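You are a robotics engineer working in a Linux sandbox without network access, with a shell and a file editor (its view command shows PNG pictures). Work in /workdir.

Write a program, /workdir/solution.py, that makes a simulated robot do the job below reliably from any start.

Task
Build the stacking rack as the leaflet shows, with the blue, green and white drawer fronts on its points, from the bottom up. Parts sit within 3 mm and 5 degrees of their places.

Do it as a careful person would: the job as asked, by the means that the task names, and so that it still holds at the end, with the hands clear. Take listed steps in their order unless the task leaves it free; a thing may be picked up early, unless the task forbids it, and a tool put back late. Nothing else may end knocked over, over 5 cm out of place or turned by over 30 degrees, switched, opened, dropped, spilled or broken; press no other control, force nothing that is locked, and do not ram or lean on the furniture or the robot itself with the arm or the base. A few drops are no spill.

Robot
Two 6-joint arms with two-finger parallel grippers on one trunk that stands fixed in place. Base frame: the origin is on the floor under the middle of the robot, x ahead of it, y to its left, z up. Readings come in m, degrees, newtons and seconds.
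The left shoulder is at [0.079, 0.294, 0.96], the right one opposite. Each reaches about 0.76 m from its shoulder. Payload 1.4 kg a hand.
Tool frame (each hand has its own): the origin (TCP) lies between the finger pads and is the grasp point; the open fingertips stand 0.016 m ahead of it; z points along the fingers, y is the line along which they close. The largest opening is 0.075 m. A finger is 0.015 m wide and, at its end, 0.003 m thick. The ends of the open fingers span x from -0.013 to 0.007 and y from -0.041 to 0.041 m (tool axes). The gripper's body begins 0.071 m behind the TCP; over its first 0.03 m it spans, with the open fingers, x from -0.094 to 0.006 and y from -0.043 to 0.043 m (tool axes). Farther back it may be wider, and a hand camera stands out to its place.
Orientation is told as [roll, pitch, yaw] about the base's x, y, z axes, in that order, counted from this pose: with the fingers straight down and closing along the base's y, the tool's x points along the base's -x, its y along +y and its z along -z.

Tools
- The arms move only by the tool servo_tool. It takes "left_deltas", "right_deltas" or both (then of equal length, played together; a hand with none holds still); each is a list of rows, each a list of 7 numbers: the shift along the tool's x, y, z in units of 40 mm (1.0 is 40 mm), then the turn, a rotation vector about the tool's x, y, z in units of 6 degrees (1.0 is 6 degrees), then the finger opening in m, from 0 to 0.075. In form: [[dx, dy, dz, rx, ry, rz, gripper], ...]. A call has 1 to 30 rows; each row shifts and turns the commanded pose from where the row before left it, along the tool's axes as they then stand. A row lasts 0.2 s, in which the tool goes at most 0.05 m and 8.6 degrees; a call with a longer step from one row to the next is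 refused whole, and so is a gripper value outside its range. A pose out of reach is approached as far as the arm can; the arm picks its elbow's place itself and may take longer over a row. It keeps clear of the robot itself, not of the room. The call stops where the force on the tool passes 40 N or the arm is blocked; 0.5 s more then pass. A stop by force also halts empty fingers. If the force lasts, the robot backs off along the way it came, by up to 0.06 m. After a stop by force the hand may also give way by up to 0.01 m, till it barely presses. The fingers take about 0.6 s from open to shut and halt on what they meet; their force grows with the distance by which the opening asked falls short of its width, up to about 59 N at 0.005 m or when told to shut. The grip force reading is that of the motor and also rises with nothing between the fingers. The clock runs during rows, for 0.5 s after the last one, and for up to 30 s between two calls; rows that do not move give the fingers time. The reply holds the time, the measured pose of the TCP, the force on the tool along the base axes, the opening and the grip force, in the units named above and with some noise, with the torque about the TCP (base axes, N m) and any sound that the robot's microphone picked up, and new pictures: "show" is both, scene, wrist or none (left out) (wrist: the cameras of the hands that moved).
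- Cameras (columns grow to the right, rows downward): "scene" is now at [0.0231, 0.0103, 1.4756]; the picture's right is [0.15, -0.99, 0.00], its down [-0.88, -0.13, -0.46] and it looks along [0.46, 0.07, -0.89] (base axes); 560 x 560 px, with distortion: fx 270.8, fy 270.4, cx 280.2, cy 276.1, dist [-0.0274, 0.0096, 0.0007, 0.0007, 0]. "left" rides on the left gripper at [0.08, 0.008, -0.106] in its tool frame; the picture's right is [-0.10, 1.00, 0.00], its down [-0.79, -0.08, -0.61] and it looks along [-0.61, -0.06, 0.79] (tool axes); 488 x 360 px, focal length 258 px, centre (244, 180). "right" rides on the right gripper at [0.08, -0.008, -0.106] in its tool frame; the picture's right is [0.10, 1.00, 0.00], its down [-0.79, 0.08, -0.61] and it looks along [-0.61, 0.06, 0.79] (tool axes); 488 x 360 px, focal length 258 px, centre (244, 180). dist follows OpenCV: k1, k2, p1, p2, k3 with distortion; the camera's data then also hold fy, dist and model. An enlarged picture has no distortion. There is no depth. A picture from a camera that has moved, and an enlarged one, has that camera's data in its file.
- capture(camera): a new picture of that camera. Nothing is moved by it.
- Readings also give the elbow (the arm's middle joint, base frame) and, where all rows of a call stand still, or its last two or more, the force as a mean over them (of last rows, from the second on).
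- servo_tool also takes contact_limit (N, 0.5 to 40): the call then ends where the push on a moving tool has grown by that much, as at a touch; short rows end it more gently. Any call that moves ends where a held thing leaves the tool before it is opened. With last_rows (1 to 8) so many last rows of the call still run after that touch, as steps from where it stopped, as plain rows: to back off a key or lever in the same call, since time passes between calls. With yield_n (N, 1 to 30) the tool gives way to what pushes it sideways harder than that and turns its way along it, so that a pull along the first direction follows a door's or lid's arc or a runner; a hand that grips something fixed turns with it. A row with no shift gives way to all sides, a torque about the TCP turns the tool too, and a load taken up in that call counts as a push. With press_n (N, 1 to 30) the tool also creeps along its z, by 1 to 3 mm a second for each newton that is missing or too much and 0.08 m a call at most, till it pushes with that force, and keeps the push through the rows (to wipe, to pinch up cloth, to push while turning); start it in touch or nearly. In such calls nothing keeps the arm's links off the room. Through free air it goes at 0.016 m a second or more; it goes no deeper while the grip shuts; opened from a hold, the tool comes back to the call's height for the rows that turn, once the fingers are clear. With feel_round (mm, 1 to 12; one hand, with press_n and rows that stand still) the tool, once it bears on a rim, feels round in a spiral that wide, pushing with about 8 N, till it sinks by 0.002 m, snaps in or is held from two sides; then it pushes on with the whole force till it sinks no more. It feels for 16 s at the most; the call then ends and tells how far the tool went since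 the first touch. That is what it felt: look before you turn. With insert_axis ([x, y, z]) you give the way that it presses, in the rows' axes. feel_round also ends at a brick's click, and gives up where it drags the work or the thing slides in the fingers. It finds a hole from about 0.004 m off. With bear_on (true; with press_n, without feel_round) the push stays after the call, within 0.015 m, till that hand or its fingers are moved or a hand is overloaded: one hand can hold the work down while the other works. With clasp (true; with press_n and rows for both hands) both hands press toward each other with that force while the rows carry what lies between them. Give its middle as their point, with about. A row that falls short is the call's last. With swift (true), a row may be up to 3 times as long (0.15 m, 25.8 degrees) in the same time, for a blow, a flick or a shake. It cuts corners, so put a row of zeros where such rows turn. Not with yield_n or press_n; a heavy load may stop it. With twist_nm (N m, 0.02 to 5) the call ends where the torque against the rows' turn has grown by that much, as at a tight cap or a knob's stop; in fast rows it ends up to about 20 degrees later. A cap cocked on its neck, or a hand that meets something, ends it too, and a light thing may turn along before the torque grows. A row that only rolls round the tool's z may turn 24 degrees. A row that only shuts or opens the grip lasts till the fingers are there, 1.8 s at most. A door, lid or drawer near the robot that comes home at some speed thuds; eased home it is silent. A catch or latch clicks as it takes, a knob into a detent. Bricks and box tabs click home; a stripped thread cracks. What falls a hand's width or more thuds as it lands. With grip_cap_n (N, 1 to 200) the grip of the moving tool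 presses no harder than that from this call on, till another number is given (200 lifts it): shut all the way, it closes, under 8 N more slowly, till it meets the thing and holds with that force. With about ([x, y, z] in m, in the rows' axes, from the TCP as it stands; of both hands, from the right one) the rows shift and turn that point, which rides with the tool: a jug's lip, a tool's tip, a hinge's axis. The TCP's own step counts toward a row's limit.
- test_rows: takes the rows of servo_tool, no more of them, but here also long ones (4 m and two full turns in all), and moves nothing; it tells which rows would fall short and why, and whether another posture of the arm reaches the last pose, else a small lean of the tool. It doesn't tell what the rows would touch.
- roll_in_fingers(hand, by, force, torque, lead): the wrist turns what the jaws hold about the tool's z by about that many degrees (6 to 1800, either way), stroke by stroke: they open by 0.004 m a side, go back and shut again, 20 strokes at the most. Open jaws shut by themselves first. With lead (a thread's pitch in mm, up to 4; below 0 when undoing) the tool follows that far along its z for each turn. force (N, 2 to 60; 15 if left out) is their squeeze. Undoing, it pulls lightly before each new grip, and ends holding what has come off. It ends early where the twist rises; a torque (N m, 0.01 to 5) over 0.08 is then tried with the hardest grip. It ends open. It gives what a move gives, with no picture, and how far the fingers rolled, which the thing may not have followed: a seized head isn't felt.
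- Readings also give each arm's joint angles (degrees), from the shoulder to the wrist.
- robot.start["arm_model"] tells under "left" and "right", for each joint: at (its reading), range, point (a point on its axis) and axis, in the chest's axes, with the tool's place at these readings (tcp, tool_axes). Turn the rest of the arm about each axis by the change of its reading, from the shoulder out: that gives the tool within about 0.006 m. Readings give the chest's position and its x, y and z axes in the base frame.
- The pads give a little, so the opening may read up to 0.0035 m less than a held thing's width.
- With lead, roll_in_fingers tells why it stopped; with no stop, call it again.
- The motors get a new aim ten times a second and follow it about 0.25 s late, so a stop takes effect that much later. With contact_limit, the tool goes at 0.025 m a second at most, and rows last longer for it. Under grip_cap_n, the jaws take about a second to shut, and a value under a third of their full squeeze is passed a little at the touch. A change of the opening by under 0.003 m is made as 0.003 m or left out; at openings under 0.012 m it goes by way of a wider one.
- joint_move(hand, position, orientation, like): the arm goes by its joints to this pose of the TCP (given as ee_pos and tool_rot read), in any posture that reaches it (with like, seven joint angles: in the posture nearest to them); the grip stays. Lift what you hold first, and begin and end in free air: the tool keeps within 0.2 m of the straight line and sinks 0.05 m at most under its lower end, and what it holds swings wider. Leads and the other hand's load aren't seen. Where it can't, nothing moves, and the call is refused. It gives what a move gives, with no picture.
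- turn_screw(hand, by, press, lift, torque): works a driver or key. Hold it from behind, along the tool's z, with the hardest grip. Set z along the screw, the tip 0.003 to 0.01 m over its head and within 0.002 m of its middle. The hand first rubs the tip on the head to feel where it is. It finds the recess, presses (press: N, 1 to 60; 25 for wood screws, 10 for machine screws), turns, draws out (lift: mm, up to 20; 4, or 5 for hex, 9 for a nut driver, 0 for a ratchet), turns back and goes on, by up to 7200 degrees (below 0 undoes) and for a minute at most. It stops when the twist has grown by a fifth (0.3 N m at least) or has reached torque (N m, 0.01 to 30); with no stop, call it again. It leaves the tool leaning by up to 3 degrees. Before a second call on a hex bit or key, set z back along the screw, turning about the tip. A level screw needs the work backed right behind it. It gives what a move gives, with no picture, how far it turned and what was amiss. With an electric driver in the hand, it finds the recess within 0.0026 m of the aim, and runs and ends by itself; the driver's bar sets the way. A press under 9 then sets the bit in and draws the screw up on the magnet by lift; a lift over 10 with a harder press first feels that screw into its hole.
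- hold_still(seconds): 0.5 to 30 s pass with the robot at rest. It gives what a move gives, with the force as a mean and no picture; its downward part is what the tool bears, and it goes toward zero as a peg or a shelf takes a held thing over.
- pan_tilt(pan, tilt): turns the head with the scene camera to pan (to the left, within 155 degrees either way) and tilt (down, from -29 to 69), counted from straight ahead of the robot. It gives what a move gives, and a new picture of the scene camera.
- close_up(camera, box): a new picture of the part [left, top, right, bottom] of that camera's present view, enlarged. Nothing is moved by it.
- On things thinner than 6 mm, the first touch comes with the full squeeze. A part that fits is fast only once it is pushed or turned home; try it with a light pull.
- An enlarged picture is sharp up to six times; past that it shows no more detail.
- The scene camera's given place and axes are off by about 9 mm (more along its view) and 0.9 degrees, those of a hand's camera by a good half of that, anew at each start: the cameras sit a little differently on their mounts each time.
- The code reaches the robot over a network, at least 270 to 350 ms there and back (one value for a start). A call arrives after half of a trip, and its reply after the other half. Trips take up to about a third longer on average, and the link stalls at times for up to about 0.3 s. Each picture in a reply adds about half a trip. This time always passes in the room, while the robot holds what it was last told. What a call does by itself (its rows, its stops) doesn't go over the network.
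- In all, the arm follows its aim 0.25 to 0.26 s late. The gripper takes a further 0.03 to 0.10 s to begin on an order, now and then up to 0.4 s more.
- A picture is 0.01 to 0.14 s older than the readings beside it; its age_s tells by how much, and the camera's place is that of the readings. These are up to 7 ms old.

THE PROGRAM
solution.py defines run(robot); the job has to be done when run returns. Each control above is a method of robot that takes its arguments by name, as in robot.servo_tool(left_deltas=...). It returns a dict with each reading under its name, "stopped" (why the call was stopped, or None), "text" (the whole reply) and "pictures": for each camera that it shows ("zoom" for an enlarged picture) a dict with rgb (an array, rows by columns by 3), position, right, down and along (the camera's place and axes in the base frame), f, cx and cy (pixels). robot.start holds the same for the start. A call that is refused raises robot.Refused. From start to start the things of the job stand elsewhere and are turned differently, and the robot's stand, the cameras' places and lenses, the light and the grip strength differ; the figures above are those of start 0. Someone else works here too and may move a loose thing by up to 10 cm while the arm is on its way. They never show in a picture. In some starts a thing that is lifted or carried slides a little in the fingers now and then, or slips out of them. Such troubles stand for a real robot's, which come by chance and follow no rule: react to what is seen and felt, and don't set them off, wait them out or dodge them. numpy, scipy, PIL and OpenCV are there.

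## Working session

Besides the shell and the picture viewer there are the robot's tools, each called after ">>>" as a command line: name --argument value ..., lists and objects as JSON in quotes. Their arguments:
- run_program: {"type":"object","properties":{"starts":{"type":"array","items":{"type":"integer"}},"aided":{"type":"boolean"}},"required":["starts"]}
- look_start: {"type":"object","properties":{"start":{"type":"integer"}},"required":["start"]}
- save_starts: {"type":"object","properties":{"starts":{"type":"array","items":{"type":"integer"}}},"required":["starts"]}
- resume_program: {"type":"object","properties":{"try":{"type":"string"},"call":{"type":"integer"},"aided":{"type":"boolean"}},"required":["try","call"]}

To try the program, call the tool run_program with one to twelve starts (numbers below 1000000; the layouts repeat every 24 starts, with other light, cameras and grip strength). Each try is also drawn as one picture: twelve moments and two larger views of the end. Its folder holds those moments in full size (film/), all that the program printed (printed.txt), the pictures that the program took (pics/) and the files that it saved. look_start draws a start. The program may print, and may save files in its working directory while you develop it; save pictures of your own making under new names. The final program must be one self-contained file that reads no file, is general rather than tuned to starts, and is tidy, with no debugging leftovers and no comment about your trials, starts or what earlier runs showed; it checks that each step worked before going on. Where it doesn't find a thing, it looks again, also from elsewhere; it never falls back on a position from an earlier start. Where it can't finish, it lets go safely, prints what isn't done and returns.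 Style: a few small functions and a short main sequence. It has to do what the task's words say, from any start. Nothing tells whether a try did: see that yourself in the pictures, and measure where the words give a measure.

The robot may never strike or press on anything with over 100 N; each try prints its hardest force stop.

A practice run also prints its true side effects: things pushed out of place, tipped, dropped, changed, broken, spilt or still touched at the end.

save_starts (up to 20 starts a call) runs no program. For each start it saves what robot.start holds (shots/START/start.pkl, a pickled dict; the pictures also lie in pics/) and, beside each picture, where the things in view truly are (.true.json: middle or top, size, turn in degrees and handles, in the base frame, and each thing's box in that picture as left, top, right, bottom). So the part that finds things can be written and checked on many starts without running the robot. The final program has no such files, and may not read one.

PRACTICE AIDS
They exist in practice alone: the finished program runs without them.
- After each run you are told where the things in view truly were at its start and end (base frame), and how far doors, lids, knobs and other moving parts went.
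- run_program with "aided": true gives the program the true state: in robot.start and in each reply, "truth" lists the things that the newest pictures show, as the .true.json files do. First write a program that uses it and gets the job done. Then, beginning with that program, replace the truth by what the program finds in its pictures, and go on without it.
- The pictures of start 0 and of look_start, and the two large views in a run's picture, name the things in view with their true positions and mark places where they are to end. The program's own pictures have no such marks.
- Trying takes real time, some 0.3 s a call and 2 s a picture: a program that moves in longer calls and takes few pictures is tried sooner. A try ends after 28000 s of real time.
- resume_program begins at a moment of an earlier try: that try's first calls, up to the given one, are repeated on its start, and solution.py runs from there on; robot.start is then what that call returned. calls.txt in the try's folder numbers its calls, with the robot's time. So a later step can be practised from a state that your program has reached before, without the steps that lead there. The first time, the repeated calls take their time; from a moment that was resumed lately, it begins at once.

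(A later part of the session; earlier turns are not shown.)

```bash
cd /workdir/src; wc -l *; cat a_*.py b_*.py c_*.py
```

```text
  140 a_geometry.py
   93 b_shapes.py
  133 c_filter.py
  125 d_vision.py
  102 e_world.py
  151 f_survey.py
  225 g_arm.py
  224 h_plan.py
  201 i_hands.py
  412 j_job.py
 1806 total
"""Builds the stacking rack: rails, drawer fronts, posts and ties, in the leaflet's order.

One Kalman filter holds the poses of the parts, the cameras' places and the arms' errors, and is
fed by matching the parts' edges in the pictures. A planner picks grips, resting places and paths
that are in reach and clear of everything, and each move is checked by sight.
"""
import contextlib
import functools
import itertools

import cv2
import numpy as np
from scipy.ndimage import gaussian_filter1d
from scipy.spatial.transform import Rotation
from scipy.stats import siegelslopes

cv2.setNumThreads(1)
MM, DEG = 0.001, np.pi / 180
X, Y, Z = np.eye(3)


class Trouble(Exception):
    """A step did not work."""


# ---------------------------------------------------------------- poses

def shift(x=0.0, y=0.0, z=0.0):
    x, y, z = np.broadcast_arrays(x, y, z)
    pose = np.tile(np.eye(4), x.shape + (1, 1))
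    pose[..., 0, 3], pose[..., 1, 3], pose[..., 2, 3] = x, y, z
    return pose


def turn(axis, angle):
    """Rotation about the x (0), y (1) or z (2) axis."""
    i, j = (axis + 1) % 3, (axis + 2) % 3
    pose = np.tile(np.eye(4), np.shape(angle) + (1, 1))
    pose[..., i, i] = pose[..., j, j] = np.cos(angle)
    pose[..., j, i] = np.sin(angle)
    pose[..., i, j] = -pose[..., j, i]
    return pose


def from_step(step):
    """The pose that a shift and a rotation vector stand for."""
    pose = shift(*step[:3])
    pose[:3, :3] = Rotation.from_rotvec(np.array(step[3:])).as_matrix()
    return pose


def to_step(pose):
    return np.r_[pose[:3, 3], Rotation.from_matrix(pose[:3, :3]).as_rotvec()]


def invert(pose):
    return np.linalg.inv(pose)


def apply(pose, points):
    return points @ np.swapaxes(pose[..., :3, :3], -1, -2) + pose[..., None, :3, 3]


def upright(pose):
    return shift(*pose[:3, 3])


def bearing(vectors):
    return np.arctan2(vectors[..., 1], vectors[..., 0])


def adjoint(pose):
    """Carries a small motion from the pose's own axes to its parent's."""
    out = np.zeros((6, 6))
    out[:3, :3] = out[3:, 3:] = pose[:3, :3]
    out[:3, 3:] = np.cross(pose[:3, 3], pose[:3, :3].T).T
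    return out


def norm(vectors):
    return np.sqrt(np.einsum('...i,...i', vectors, vectors))


def unit(vectors):
    return vectors / np.maximum(norm(vectors), 1e-12)[..., None]


def spread(x, y, z, rx, ry, rz):
    """Covariance of a pose, from deviations in mm and degrees."""
    return np.diag(np.r_[np.array([x, y, z]) * MM, np.array([rx, ry, rz]) * DEG] ** 2)


# ---------------------------------------------------------------- kinematics

class Linkage:
    """An arm's ideal geometry: base turn, three pitch joints, side tilt and roll."""

    def __init__(self, model, chest):
        hub, shoulder, _, elbow, wrist, side, _ = np.array(model['point']) + chest
        axes, at = np.array(model['axis']), np.array(model['at']) * DEG
        self.hub = np.r_[hub[:2], shoulder[2]]
        self.neck = norm(shoulder - self.hub)
        self.upper, self.fore = norm(elbow - shoulder), norm(wrist - elbow)
        self.bend = at[3] - np.arccos(unit(elbow - shoulder) @ unit(wrist - elbow))
        centre = side - axes[5] * (axes[5] @ (side - wrist))
        self.drop = norm(centre - wrist)
        self.hand = np.array(model['tool_axes']) @ (np.array(model['tcp']) + chest - centre)
        ranges = np.array(model['range'])[[0, 1, 3, 4, 5, 6]] * DEG
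        ranges[0], ranges[2, 0], ranges[4] = (-2.0, 2.0), self.bend, ranges[4] - np.pi / 2
        self.low, self.high = ranges.T

    def frames(self, q):
        """The six joints' frames and the tool's, for any array of joint angles."""
        q = np.moveaxis(q, -1, 0)
        return list(itertools.accumulate([
            shift(*self.hub) @ turn(2, q[0]), shift(self.neck) @ turn(1, q[1]),
            shift(z=self.upper) @ turn(1, q[2] - self.bend), shift(z=self.fore) @ turn(1, q[3] + self.bend),
            shift(z=self.drop) @ turn(0, q[4]), turn(2, q[5]), shift(*self.hand)], np.matmul))

    def forward(self, q):
        return self.frames(q)[-1]

    def screws(self, q):
        """The motion of the tool that each joint causes, one column a joint."""
        return np.array([adjoint(f)[:, 3 + a] for f, a in zip(self.frames(q), (2, 1, 1, 1, 0, 2))]).T

    def inverse(self, pose):
        """Joint angles with the elbow up; a pose too far away gives an elbow beyond straight."""
        rot = pose[..., :3, :3]
        x, y, z = np.moveaxis(pose[..., :3, 3] - rot @ self.hand - self.hub, -1, 0)
        heading = np.arctan2(y, x)
        c, s = np.cos(heading), np.sin(heading)
        across = c[..., None] * rot[..., 1, :] - s[..., None] * rot[..., 0, :]
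        pitch = np.arctan2(c * rot[..., 0, 2] + s * rot[..., 1, 2], rot[..., 2, 2]) % (2 * np.pi)
        out, up = np.hypot(x, y) - self.neck - self.drop * np.sin(pitch), z - self.drop * np.cos(pitch)
        stretch = (out ** 2 + up ** 2 - self.upper ** 2 - self.fore ** 2) / (2 * self.upper * self.fore)
        elbow, beyond = np.arccos(np.clip(stretch, -1, 1)), np.arccosh(np.maximum(stretch, 1))
        lean = np.arctan2(out, up) - np.arctan2(self.fore * np.sin(elbow), self.upper + self.fore * np.cos(elbow))
        return np.stack([heading, lean, elbow + self.bend - beyond, pitch - lean - elbow - self.bend,
                         np.arcsin(np.clip(-across[..., 2], -1, 1)), np.arctan2(across[..., 0], across[..., 1])], -1)


# ---------------------------------------------------------------- the parts' shapes (mm)
# An edge is sampled in rows of: point, tangent, the normals of its two faces, and a radius that
# is not zero only where it is the outline of a round surface, whose place depends on the view.
# A solid is a row of: centre, half sizes, and the radius that rounds it as seen from above.

def edge_line(a, b, normal_a=0 * Z, normal_b=0 * Z):
    count = max(2, int(norm(np.subtract(b, a)) / 4))
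    points = np.linspace(a, b, count + 2)[1:-1]
    return np.c_[points * MM, np.tile(np.r_[unit(np.subtract(b, a)), normal_a, normal_b, 0], (count, 1))]


def rounded(edges, radius):
    """The outlines of the surfaces that lie at the radius around the edges."""
    return [edge + side * radius * MM * np.eye(13)[12] for edge in edges for side in (-1, 1)]


def frustum_edges(foot, top):
    """The edges between two four-cornered outlines that run anticlockwise."""
    foot, top = np.array(foot, float), np.array(top, float)
    sides = unit(np.cross(np.roll(foot, -1, 0) - foot, top - foot))
    return [edge for i in range(4) for edge in (edge_line(foot[i - 1], foot[i], -Z, sides[i - 1]),
                                                edge_line(top[i - 1], top[i], Z, sides[i - 1]),
                                                edge_line(foot[i], top[i], sides[i - 1], sides[i]))]


def slab_edges(length, width, height, inset=0.0):
    corners = np.array([[1, 1, 0], [-1, 1, 0], [-1, -1, 0], [1, -1, 0]]) * [length / 2 - inset, width / 2 - inset, 0]
    return frustum_edges(corners + inset * Z, corners + (height - inset) * Z)


def ring_edge(x, y, z, radius, slope_a, slope_b):
    """A circle between two faces; a slope is the angle of a face's normal above the horizon."""
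    angles = np.linspace(0, 2 * np.pi, int(8 + 1.6 * radius), endpoint=False)
    out = np.c_[np.cos(angles), np.sin(angles), 0 * angles]
    normals = [out * np.cos(slope * DEG) + Z * np.sin(slope * DEG) for slope in (slope_a, slope_b)]
    return np.c_[(out * radius + [x, y, z]) * MM, np.cross(Z, out), normals[0], normals[1], 0 * angles]


def barrel_edges(x, y, low, high, radius):
    return rounded([edge_line((x, y, low), (x, y, high))], radius)


def pin_edges(x, y, low, high):
    return [*barrel_edges(x, y, low, high - 2, 5), ring_edge(x, y, high - 1.7, 5, 0, 45),
            ring_edge(x, y, high, 3.3, 90, 90)]


def point_edges(x):
    corners = np.array([X, Y, -X, -Y])
    return frustum_edges(8.1 * corners + [x, 0, 12], 1.7 * corners + [x, 0, 22])


def hole_edges(x):
    return [ring_edge(x, 0, 12, 5.4, 90, 90), ring_edge(x, 0, 0, 5.4, -90, -90)]


def slab(length, width, height):
    return [0, 0, height / 2, length / 2, width / 2, height / 2, 0]


def rod(x, y, low, high, radius):
    return [x, y, (low + high) / 2, 0, 0, (high - low) / 2, radius]


class Shape:
    """The solids and edges of a kind of part, and balls that cover the ground it stands on."""

    def __init__(self, solids, edges):
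        self.solids, self.edges = np.array(solids) * MM, np.concatenate(edges)
        half = self.solids[0, 3:5] + self.solids[0, 6]
        counts = np.ceil(half / (15 * MM)).astype(int)
        x, y = (np.linspace(-1, 1, 2 * n + 1)[1::2] * size for n, size in zip(counts, half))
        self.ground = np.array([[a, b, 6 * MM, (half / counts).max()] for a in x for b in y])


PINS = [(x, y) for x in (-85, 85) for y in (-64, 64)]
POINTS = (-28.5, 28.5)
SHAPES = {
    'base': Shape([slab(230, 176, 20), *(rod(x, y, 20, 48, 5) for x, y in PINS)],
                  [*rounded(slab_edges(230, 176, 20, 2), 2), *(edge for x, y in PINS for edge in pin_edges(x, y, 20, 48))]),
    'rail': Shape([slab(158, 26, 12), *(rod(x, 0, 12, 22, 5) for x in POINTS)],
                  [*slab_edges(158, 26, 12), *hole_edges(-64), *hole_edges(64),
                   *(edge for x in POINTS for edge in point_edges(x))]),
    'tie': Shape([slab(200, 25, 12)], [*slab_edges(200, 25, 12), *hole_edges(-85), *hole_edges(85)]),
    'post': Shape([rod(0, 0, 0, 62, 11), rod(0, 0, 62, 90, 5)],
                  [*barrel_edges(0, 0, 0, 62, 11), ring_edge(0, 0, 0, 11, -90, 0), ring_edge(0, 0, 19, 11, 0, 0),
                   ring_edge(0, 0, 62, 11, 0, 90), *pin_edges(0, 0, 62, 90)]),
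    'front': Shape([slab(240, 90, 18), rod(0, 0, 18, 42, 11)],
                   [*rounded([*slab_edges(240, 90, 18, 2), ring_edge(0, 0, 40, 9, 0, 90)], 2),
                    *barrel_edges(0, 0, 29, 40, 11), ring_edge(0, 0, 18, 8, 0, 0)]),
}


# ---------------------------------------------------------------- what is known, and how well

class Belief:
    """The shared covariance of all unknowns; each unknown owns six numbers of it."""

    def __init__(self):
        self.cov = np.zeros((0, 0))
        self.unknowns = []

    def add(self, unknown, cov):
        unknown.belief, unknown.slot = self, slice(len(self.cov), len(self.cov) + 6)
        self.unknowns.append(unknown)
        self.cov = np.pad(self.cov, (0, 6))
        self.loosen(unknown, cov)

    def loosen(self, unknown, cov, keep=1.0):
        """Keeps a share of what was known of the unknown, and adds doubt."""
        self.cov[unknown.slot] *= keep
        self.cov[:, unknown.slot] *= keep
        self.cov[unknown.slot, unknown.slot] += cov

    def fuse(self, jacobian, information, pull):
        cross = self.cov @ jacobian.T
        gain = cross @ np.linalg.inv(np.eye(6) + information @ jacobian @ cross)
        self.cov -= gain @ information @ cross.T
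        self.cov = (self.cov + self.cov.T) / 2
        for unknown in self.unknowns:
            unknown.correct(gain[unknown.slot] @ pull)


class Angles:
    """Six unknown joint errors."""

    def __init__(self, belief, cov):
        self.value = np.zeros(6)
        belief.add(self, cov)

    def correct(self, step):
        self.value = self.value + step


class Frame:
    """An unknown pose, given in its parent's axes."""

    def __init__(self, belief, parent, local, cov):
        self.parent, self.local = parent, local
        belief.add(self, cov)

    def correct(self, step):
        if step.any():
            self.local = self.local @ from_step(step)

    def pose(self):
        return self.parent.pose() @ self.local if self.parent else self.local

    def jacobian(self):
        """How the unknowns move this frame."""
        out = self.parent.jacobian() if self.parent else np.zeros((6, len(self.belief.cov)))
        out[:, self.slot] += adjoint(self.pose())
        return out

    def carry(self, cov, axes):
        """A covariance that is given at another pose, in this frame's own terms."""
        move = adjoint(invert(self.pose()) @ axes)
        return move @ cov @ move.T

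    def attach(self, parent, pose, cov, axes):
        self.parent, self.local = parent, invert(parent.pose()) @ pose
        self.belief.loosen(self, self.carry(cov, axes), keep=0.0)


class Part(Frame):
    """A part of the rack. It is loose, held by an arm, or fitted on the base for a step."""

    def __init__(self, table, name):
        super().__init__(table.belief, table, np.eye(4), np.zeros((6, 6)))
        self.name, self.kind = name, name.split()[-1]
        self.shape = SHAPES[self.kind]
        self.found, self.step, self.misses = False, None, 0

    def placed(self):
        return self.shape, self.pose()

    def slides(self):
        """Whether it lies on something with no pin or finger to hold it."""
        return type(self.parent) in (Frame, Part) and (self.kind == 'front' or not self.step)

    def doubt(self, cov):
        """A covariance that is given in upright axes, in the part's own terms."""
        return self.carry(cov, upright(self.pose()))


class Solids:
    """The solids of some shapes, at their poses."""

    def __init__(self, placed):
        placed = list(placed)
        self.poses = np.array([pose @ shift(*row[:3]) for shape, pose in placed for row in shape.solids]).reshape(-1, 4, 4)
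        self.sizes = np.array([row[3:] for shape, _ in placed for row in shape.solids]).reshape(-1, 4)

    def distance(self, points, limit):
        """Signed distance from each point to the nearest solid, up to the limit."""
        flat = points.reshape(-1, 3)
        best = np.full(len(flat), limit)
        for pose, size in zip(self.poses, self.sizes):
            reach = np.abs(pose[:3, :3]) @ (size[:3] + size[3] * (X + Y)) + limit
            near = np.flatnonzero(np.abs(flat[:, 2] - pose[2, 3]) < reach[2])
            near = near[(np.abs(flat[near, :2] - pose[:2, 3]) < reach[:2]).all(1)]
            if len(near):
                x, y, z = (np.abs((flat[near] - pose[:3, 3]) @ pose[:3, :3]) - size[:3]).T
                best[near] = np.minimum(best[near], corner_distance(corner_distance(x, y) - size[3], z))
        return best.reshape(points.shape[:-1])

    def hide(self, eye, points):
        """Which points lie behind a solid, as seen from the eye."""
        hidden = np.zeros(len(points), bool)
        for pose, size in zip(self.poses, self.sizes):
            start, rays = (eye - pose[:3, 3]) @ pose[:3, :3], (points - eye) @ pose[:3, :3] + 1e-12
            half = size[:3] + size[3] * (X + Y) - 0.8 * MM
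            a, b = (-half - start) / rays, (half - start) / rays
            enter, leave = np.minimum(a, b).max(1).clip(0), np.maximum(a, b).min(1).clip(None, 1)
            hit = enter < leave
            if size[3] and hit.any():
                nearest = np.clip(-(rays[:, :2] @ start[:2]) / norm(rays[:, :2]) ** 2, enter, leave)
                hit &= norm(start[:2] + nearest[:, None] * rays[:, :2]) < half[0]
            hidden |= hit
        return hidden


def corner_distance(a, b):
    return np.hypot(np.maximum(a, 0), np.maximum(b, 0)) + np.minimum(np.maximum(a, b), 0)
```

```bash
cd /workdir/src; cat d_*.py e_*.py
```

```text
# ---------------------------------------------------------------- matching edges

class View:
    """A pinhole picture and the frame of the camera that took it."""

    def __init__(self, picture, camera):
        self.rgb, self.camera, self.f = np.ascontiguousarray(picture['rgb']), camera, picture['f']
        self.centre = np.array([picture['cx'], picture['cy']]) - 0.5
        self.size = np.array(self.rgb.shape[1::-1])
        mix = np.array([[1, 1, 1], [3, 0, -3], [-2, 4, -2]], np.float32) / (3 * np.median(self.rgb[::4, ::4]))
        self.colour = cv2.transform(self.rgb.astype(np.float32), mix.astype(np.float32))
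        self.faint, self.gaps = self.find_edges()

    def find_edges(self):
        """The contrast that counts as an edge, and for eight directions the way to the nearest one."""
        smooth = cv2.GaussianBlur(self.colour, (0, 0), 0.8)
        dx, dy = (cv2.Sobel(smooth, -1, *order, scale=1 / 8) for order in ((1, 0), (0, 1)))
        xx, yy, xy = (np.einsum('ijk,ijk->ij', a, b) for a, b in ((dx, dx), (dy, dy), (dx, dy)))
        strength, angle = np.sqrt(xx + yy), np.arctan2(2 * xy, xx - yy) / 2
        faint = max(0.012, 2.2 * float(np.percentile(strength[::3, ::3][strength[::3, ::3] > 0], 35)))
        gradient = [(np.minimum(strength / faint, 200) * 100 * f(angle)).astype(np.int16) for f in (np.cos, np.sin)]
        ridge = cv2.Canny(*gradient, 100, 160, L2gradient=True) > 0
        gaps = []
        for direction in np.arange(8) * np.pi / 8:
            along = ridge.copy()
            along[ridge] = np.abs(np.cos(angle[ridge] - direction)) > 0.92
            gap = cv2.distanceTransform((~along).astype(np.uint8), cv2.DIST_L2, 3)
            gaps.append(np.minimum(4 * gap, 255).astype(np.uint8))
        return faint, np.array(gaps)

    def project(self, local):
        """Pixels of points that are given in the camera's axes."""
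        return local[..., :2] / np.maximum(local[..., 2:], 1e-3) * self.f + self.centre

    def shows(self, pixels, border=4):
        return ((pixels > border) & (pixels < self.size - 1 - border)).all(-1)

    def outline(self, shape, pose, solids, balls):
        """Points and tangents, in the shape's axes, of its edges that this view should show."""
        eye = self.camera.pose()
        points, tangents, normal_a, normal_b, radius = np.split(shape.edges, [3, 6, 9, 12], 1)
        sight = (invert(pose) @ eye)[:3, 3] - points
        offsets = radius * unit(np.cross(tangents, sight))
        points, normals = points + offsets, np.array([normal_a, normal_b])
        widths = (normals * sight).sum(-1) * self.f * 10 * MM / norm(sight) ** 2
        keep = np.where(radius[:, 0], ((normals * offsets).sum(-1) >= 0).all(0), widths.max(0) > 2)
        keep &= ~((widths > 0.4) & (widths < 2)).any(0)
        keep &= norm(np.cross(tangents, unit(sight))) > 0.3
        world = apply(pose, points)
        keep &= self.shows(self.project(apply(invert(eye), world)))
        keep[keep] = ~solids.hide(eye[:3, 3], world[keep])
        if keep.any() and len(balls):
            rays, offsets = world[keep] - eye[:3, 3], balls[:, :3] - eye[:3, 3]
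            nearest = np.clip(rays @ offsets.T / norm(rays)[:, None] ** 2, 0, 1)
            keep[keep] = (norm(nearest[..., None] * rays[:, None] - offsets) > balls[:, 3] + 2 * MM).all(1)
        return points[keep], tangents[keep]

    def linearise(self, pose, points, tangents):
        """Pixels, edge normals, and how a small motion of the pose moves the pixels."""
        relative = invert(self.camera.pose()) @ pose
        local = apply(relative, points)
        lens = np.zeros((len(points), 2, 3))
        lens[:, 0, 0] = lens[:, 1, 1] = 1
        lens[:, :, 2] = -local[:, :2] / local[:, 2:]
        lens = lens * (self.f / local[:, 2, None, None]) @ relative[:3, :3]
        normals = unit(np.einsum('ijk,ik->ij', lens, tangents))[:, ::-1] * [1, -1]
        return self.project(local), normals, np.concatenate([lens, np.cross(points[:, None], lens)], 2)

    def search(self, pose, points, tangents, cov):
        """The motion of the pose, within the covariance, that best lays the points on edges."""
        every = 1 + len(points) // 120
        pixels, normals, slopes = self.linearise(pose, points[::every], tangents[::every])
        root = np.linalg.cholesky(cov + 1e-14 * np.eye(6))
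        slopes = slopes @ root
        gram = np.einsum('ijk,ijl->kl', slopes, slopes) / len(slopes)
        reach = np.sqrt(np.trace(gram))
        if reach < 1.0:
            return np.zeros(6)
        directions = np.round(np.arctan2(normals[:, 1], normals[:, 0]) / np.pi * 8).astype(int) % 8
        random = np.random.default_rng(0)
        tries = random.standard_normal((int(np.clip(200 * reach, 300, 3000)), 6)) * 1.2
        tries[0] = 0
        for blur in np.geomspace(max(reach / 3, 1.2), 1.0, 2 + int(1.5 * np.log2(reach))):
            moved = (pixels + 0.5).astype(np.float32) + (tries @ slopes.reshape(-1, 6).T).reshape(len(tries), -1, 2)
            u, v = (np.clip(moved[..., i], 0, self.size[i] - 1).astype(np.int32) for i in (0, 1))
            closeness = np.exp(-0.5 * (np.arange(256) / 4 / blur) ** 2)
            scores = closeness[self.gaps[directions, v, u]].mean(1) - 0.004 * norm(tries) ** 2
            best = tries[np.argsort(-scores)[:20]]
            scatter = np.linalg.cholesky(np.linalg.inv(4 * np.eye(6) + 4 * gram / blur ** 2))
            tries = np.r_[best, np.repeat(best, 20, 0) + random.standard_normal((400, 6)) @ scatter.T]
        return root @ best[0]

    def nearest_edges(self, pixels, normals, reach):
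        """For each pixel, the way along its normal to the best edge; NaN where there is none."""
        steps = np.arange(-reach - 2.5, reach + 2.6, 0.5)
        spots = (pixels[:, None, None] + steps[:, None, None] * normals[:, None, None]
                 + np.array([-1.2, 0, 1.2])[:, None] * (normals[:, ::-1] * [1, -1])[:, None, None])
        spots = spots.reshape(len(pixels), -1, 2).astype(np.float32)
        profile = cv2.remap(self.colour, spots, None, cv2.INTER_LINEAR, borderMode=cv2.BORDER_REPLICATE)
        profile = profile.reshape(len(pixels), len(steps), 3, 3).mean(2)
        slope = 2 * norm(gaussian_filter1d(profile, 1.4, axis=1, order=1))
        before, here, after = slope[:, :-2], slope[:, 1:-1], slope[:, 2:]
        peaks = (here > before) & (here >= after) & (here > self.faint) & (np.abs(steps[1:-1]) <= reach)
        ways = steps[1:-1] + 0.25 * (before - after) / np.minimum(before - 2 * here + after, -1e-9)
        best = (peaks * here * np.exp(-(steps[1:-1] / reach) ** 2)).argmax(1)
        return np.where(peaks.any(1), ways[np.arange(len(pixels)), best], np.nan)

    def fit(self, pose, points, tangents, cov, search_cov):
        """Fits the pose to the picture: the share of points on edges, the motion, and its evidence."""
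        step = self.search(pose, points, tangents, search_cov)
        for reach, tolerance in ((3, 1.0), (2, 0.6), (2, 0.5)):
            pixels, normals, slopes = self.linearise(pose @ from_step(step), points, tangents)
            misses = self.nearest_edges(pixels, normals, reach)
            matched = np.isfinite(misses)
            slopes = np.einsum('ij,ijk->ik', normals, slopes)[matched]
            wanted = misses[matched] + slopes @ step
            noise = (0.25 ** 2 + (norm(slopes[:, :3]) * 0.15 * MM) ** 2) * max(3, matched.sum() / 12)
            for _ in range(3):
                weights = 1 / noise / (1 + ((wanted - slopes @ step) / tolerance) ** 2)
                information, pull = (slopes.T * weights) @ slopes, (slopes.T * weights) @ wanted
                step = cov @ np.linalg.solve(np.eye(6) + information @ cov, pull)
        share = np.exp(-0.5 * (wanted - slopes @ step) ** 2).sum() / len(points)
        return share, step, information, pull


# ---------------------------------------------------------------- the table and what is on it

FRONTS = ['blue front', 'green front', 'white front']
STOCK = ['base', *FRONTS, *['tie'] * 2, *['rail'] * 6, *['post'] * 8]
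NO_BALLS = np.zeros((0, 4))
BRUSHED = spread(1.8, 1.8, 0, 0, 0, 0.8)
CELL = 3 * MM
GRID = np.stack(np.meshgrid(np.arange(0.12, 0.98, CELL), np.arange(-0.75, 1.1, CELL), indexing='ij'), -1)


def cells(points):
    """Index of the grid cells under the points."""
    index = np.round((points[..., :2] - GRID[0, 0]) / CELL).astype(int)
    return tuple(np.moveaxis(np.clip(index, 0, np.array(GRID.shape[:2]) - 1), -1, 0))


class World:
    """The parts, and the work of keeping their poses in step with the pictures."""

    def __init__(self):
        self.belief = Belief()
        self.table = Frame(self.belief, None, shift(z=0.74), spread(0, 0, 10, 0, 0, 0))
        self.parts = [Part(self.table, name) for name in STOCK]
        self.base = self.parts[0]
        self.inland = self.leeway = np.ones(GRID.shape[:2], np.float32)

    def known(self, *but):
        return [part for part in self.parts if part.found and part not in but]

    def missing(self):
        return [part for part in self.parts if not part.found]

    def loose(self, *but):
        return [part for part in self.known(self.base, *but) if not part.step]

    def solids(self, *but):
        return Solids(part.placed() for part in self.known(*but))

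    def clearance(self, balls, solids):
        """The gap around each ball: to the table, to the solids, and to tall strange things."""
        centres, radii = balls[..., :3], balls[..., 3]
        height = centres[..., 2] - self.table.pose()[2, 3]
        strange = np.hypot(self.leeway[cells(centres)] - 8 * MM, np.maximum(height - 0.35, 0))
        return np.minimum(np.minimum(height, strange), solids.distance(centres, 0.07)) - radii

    def brush(self, balls):
        """Allows for a small shift of each part that the balls may have touched."""
        for part in filter(Part.slides, self.known(self.base)):
            if (Solids([part.placed()]).distance(balls[:, :3], 0.07) - balls[:, 3]).min() < 1.5 * MM:
                self.belief.loosen(part, part.doubt(BRUSHED))

    def relation(self, view, part):
        """Jacobian and covariance of the part's pose as the camera sees it."""
        jacobian = adjoint(invert(part.pose())) @ (part.jacobian() - view.camera.jacobian())
        return jacobian, jacobian @ self.belief.cov @ jacobian.T

    def register(self, view, outlines):
        """Aligns the camera roughly with all the given parts at once."""
        lead = max(outlines, key=lambda part: len(outlines[part][0]))
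        moves = {part: invert(lead.pose()) @ part.pose() for part in outlines}
        points = np.concatenate([apply(moves[part], outlines[part][0]) for part in outlines])
        tangents = np.concatenate([outlines[part][1] @ moves[part][:3, :3].T for part in outlines])
        jacobian, cov = self.relation(view, lead)
        slopes = view.linearise(lead.pose(), points, tangents)[2]
        gram = np.einsum('ijk,ijl->kl', slopes, slopes) / len(slopes)
        if np.trace(gram @ cov) > 4 ** 2:
            self.belief.fuse(jacobian, gram, gram @ view.search(lead.pose(), points, tangents, cov))

    def align(self, view, part, outline, doubt=None, near=False):
        """Fits one part; if that goes badly, it is sought as far off as the doubt. Gives the share that matched."""
        jacobian, cov = self.relation(view, part)
        share, _, information, pull = view.fit(part.pose(), *outline, cov, spread(2, 2, 2, 1, 1, 1) if near else cov)
        if doubt is None and not near and part.slides() and len(outline[0]) >= 40:
            doubt = part.doubt(3 * BRUSHED)
        if doubt is not None and share < 0.88:
            wide = view.fit(part.pose(), *outline, cov + doubt, cov + doubt)
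            if wide[0] > max(share + 0.08, 0.55):
                self.belief.loosen(part, doubt)
                share, _, information, pull = wide
        if share > 0.4:
            self.belief.fuse(jacobian, information, pull)
        return share

    def observe(self, view, balls=NO_BALLS, doubts=(), limit=0.5):
        """Updates everything from one picture. Gives the matched share of each part in sight."""
        def outlines(parts):
            solids = self.solids()
            drawn = {part: view.outline(*part.placed(), solids, balls) for part in parts}
            return {part: outline for part, outline in drawn.items() if len(outline[0]) >= 14}

        near = [part for part in self.known() if norm((part.pose() - view.camera.pose())[:3, 3]) < limit]
        resting = outlines(part for part in near if part.parent in (self.table, self.base))
        if resting:
            self.register(view, resting)
        seen = outlines(near)
        order = sorted(seen, key=lambda part: (part in doubts, -len(seen[part][0])))
        shares = {part: self.align(view, part, seen[part], dict(doubts).get(part)) for part in order}
        for part, share in shares.items():
            part.misses = 0 if share > 0.45 else part.misses + (share < 0.3 and len(seen[part][0]) >= 40)
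        return shares
```

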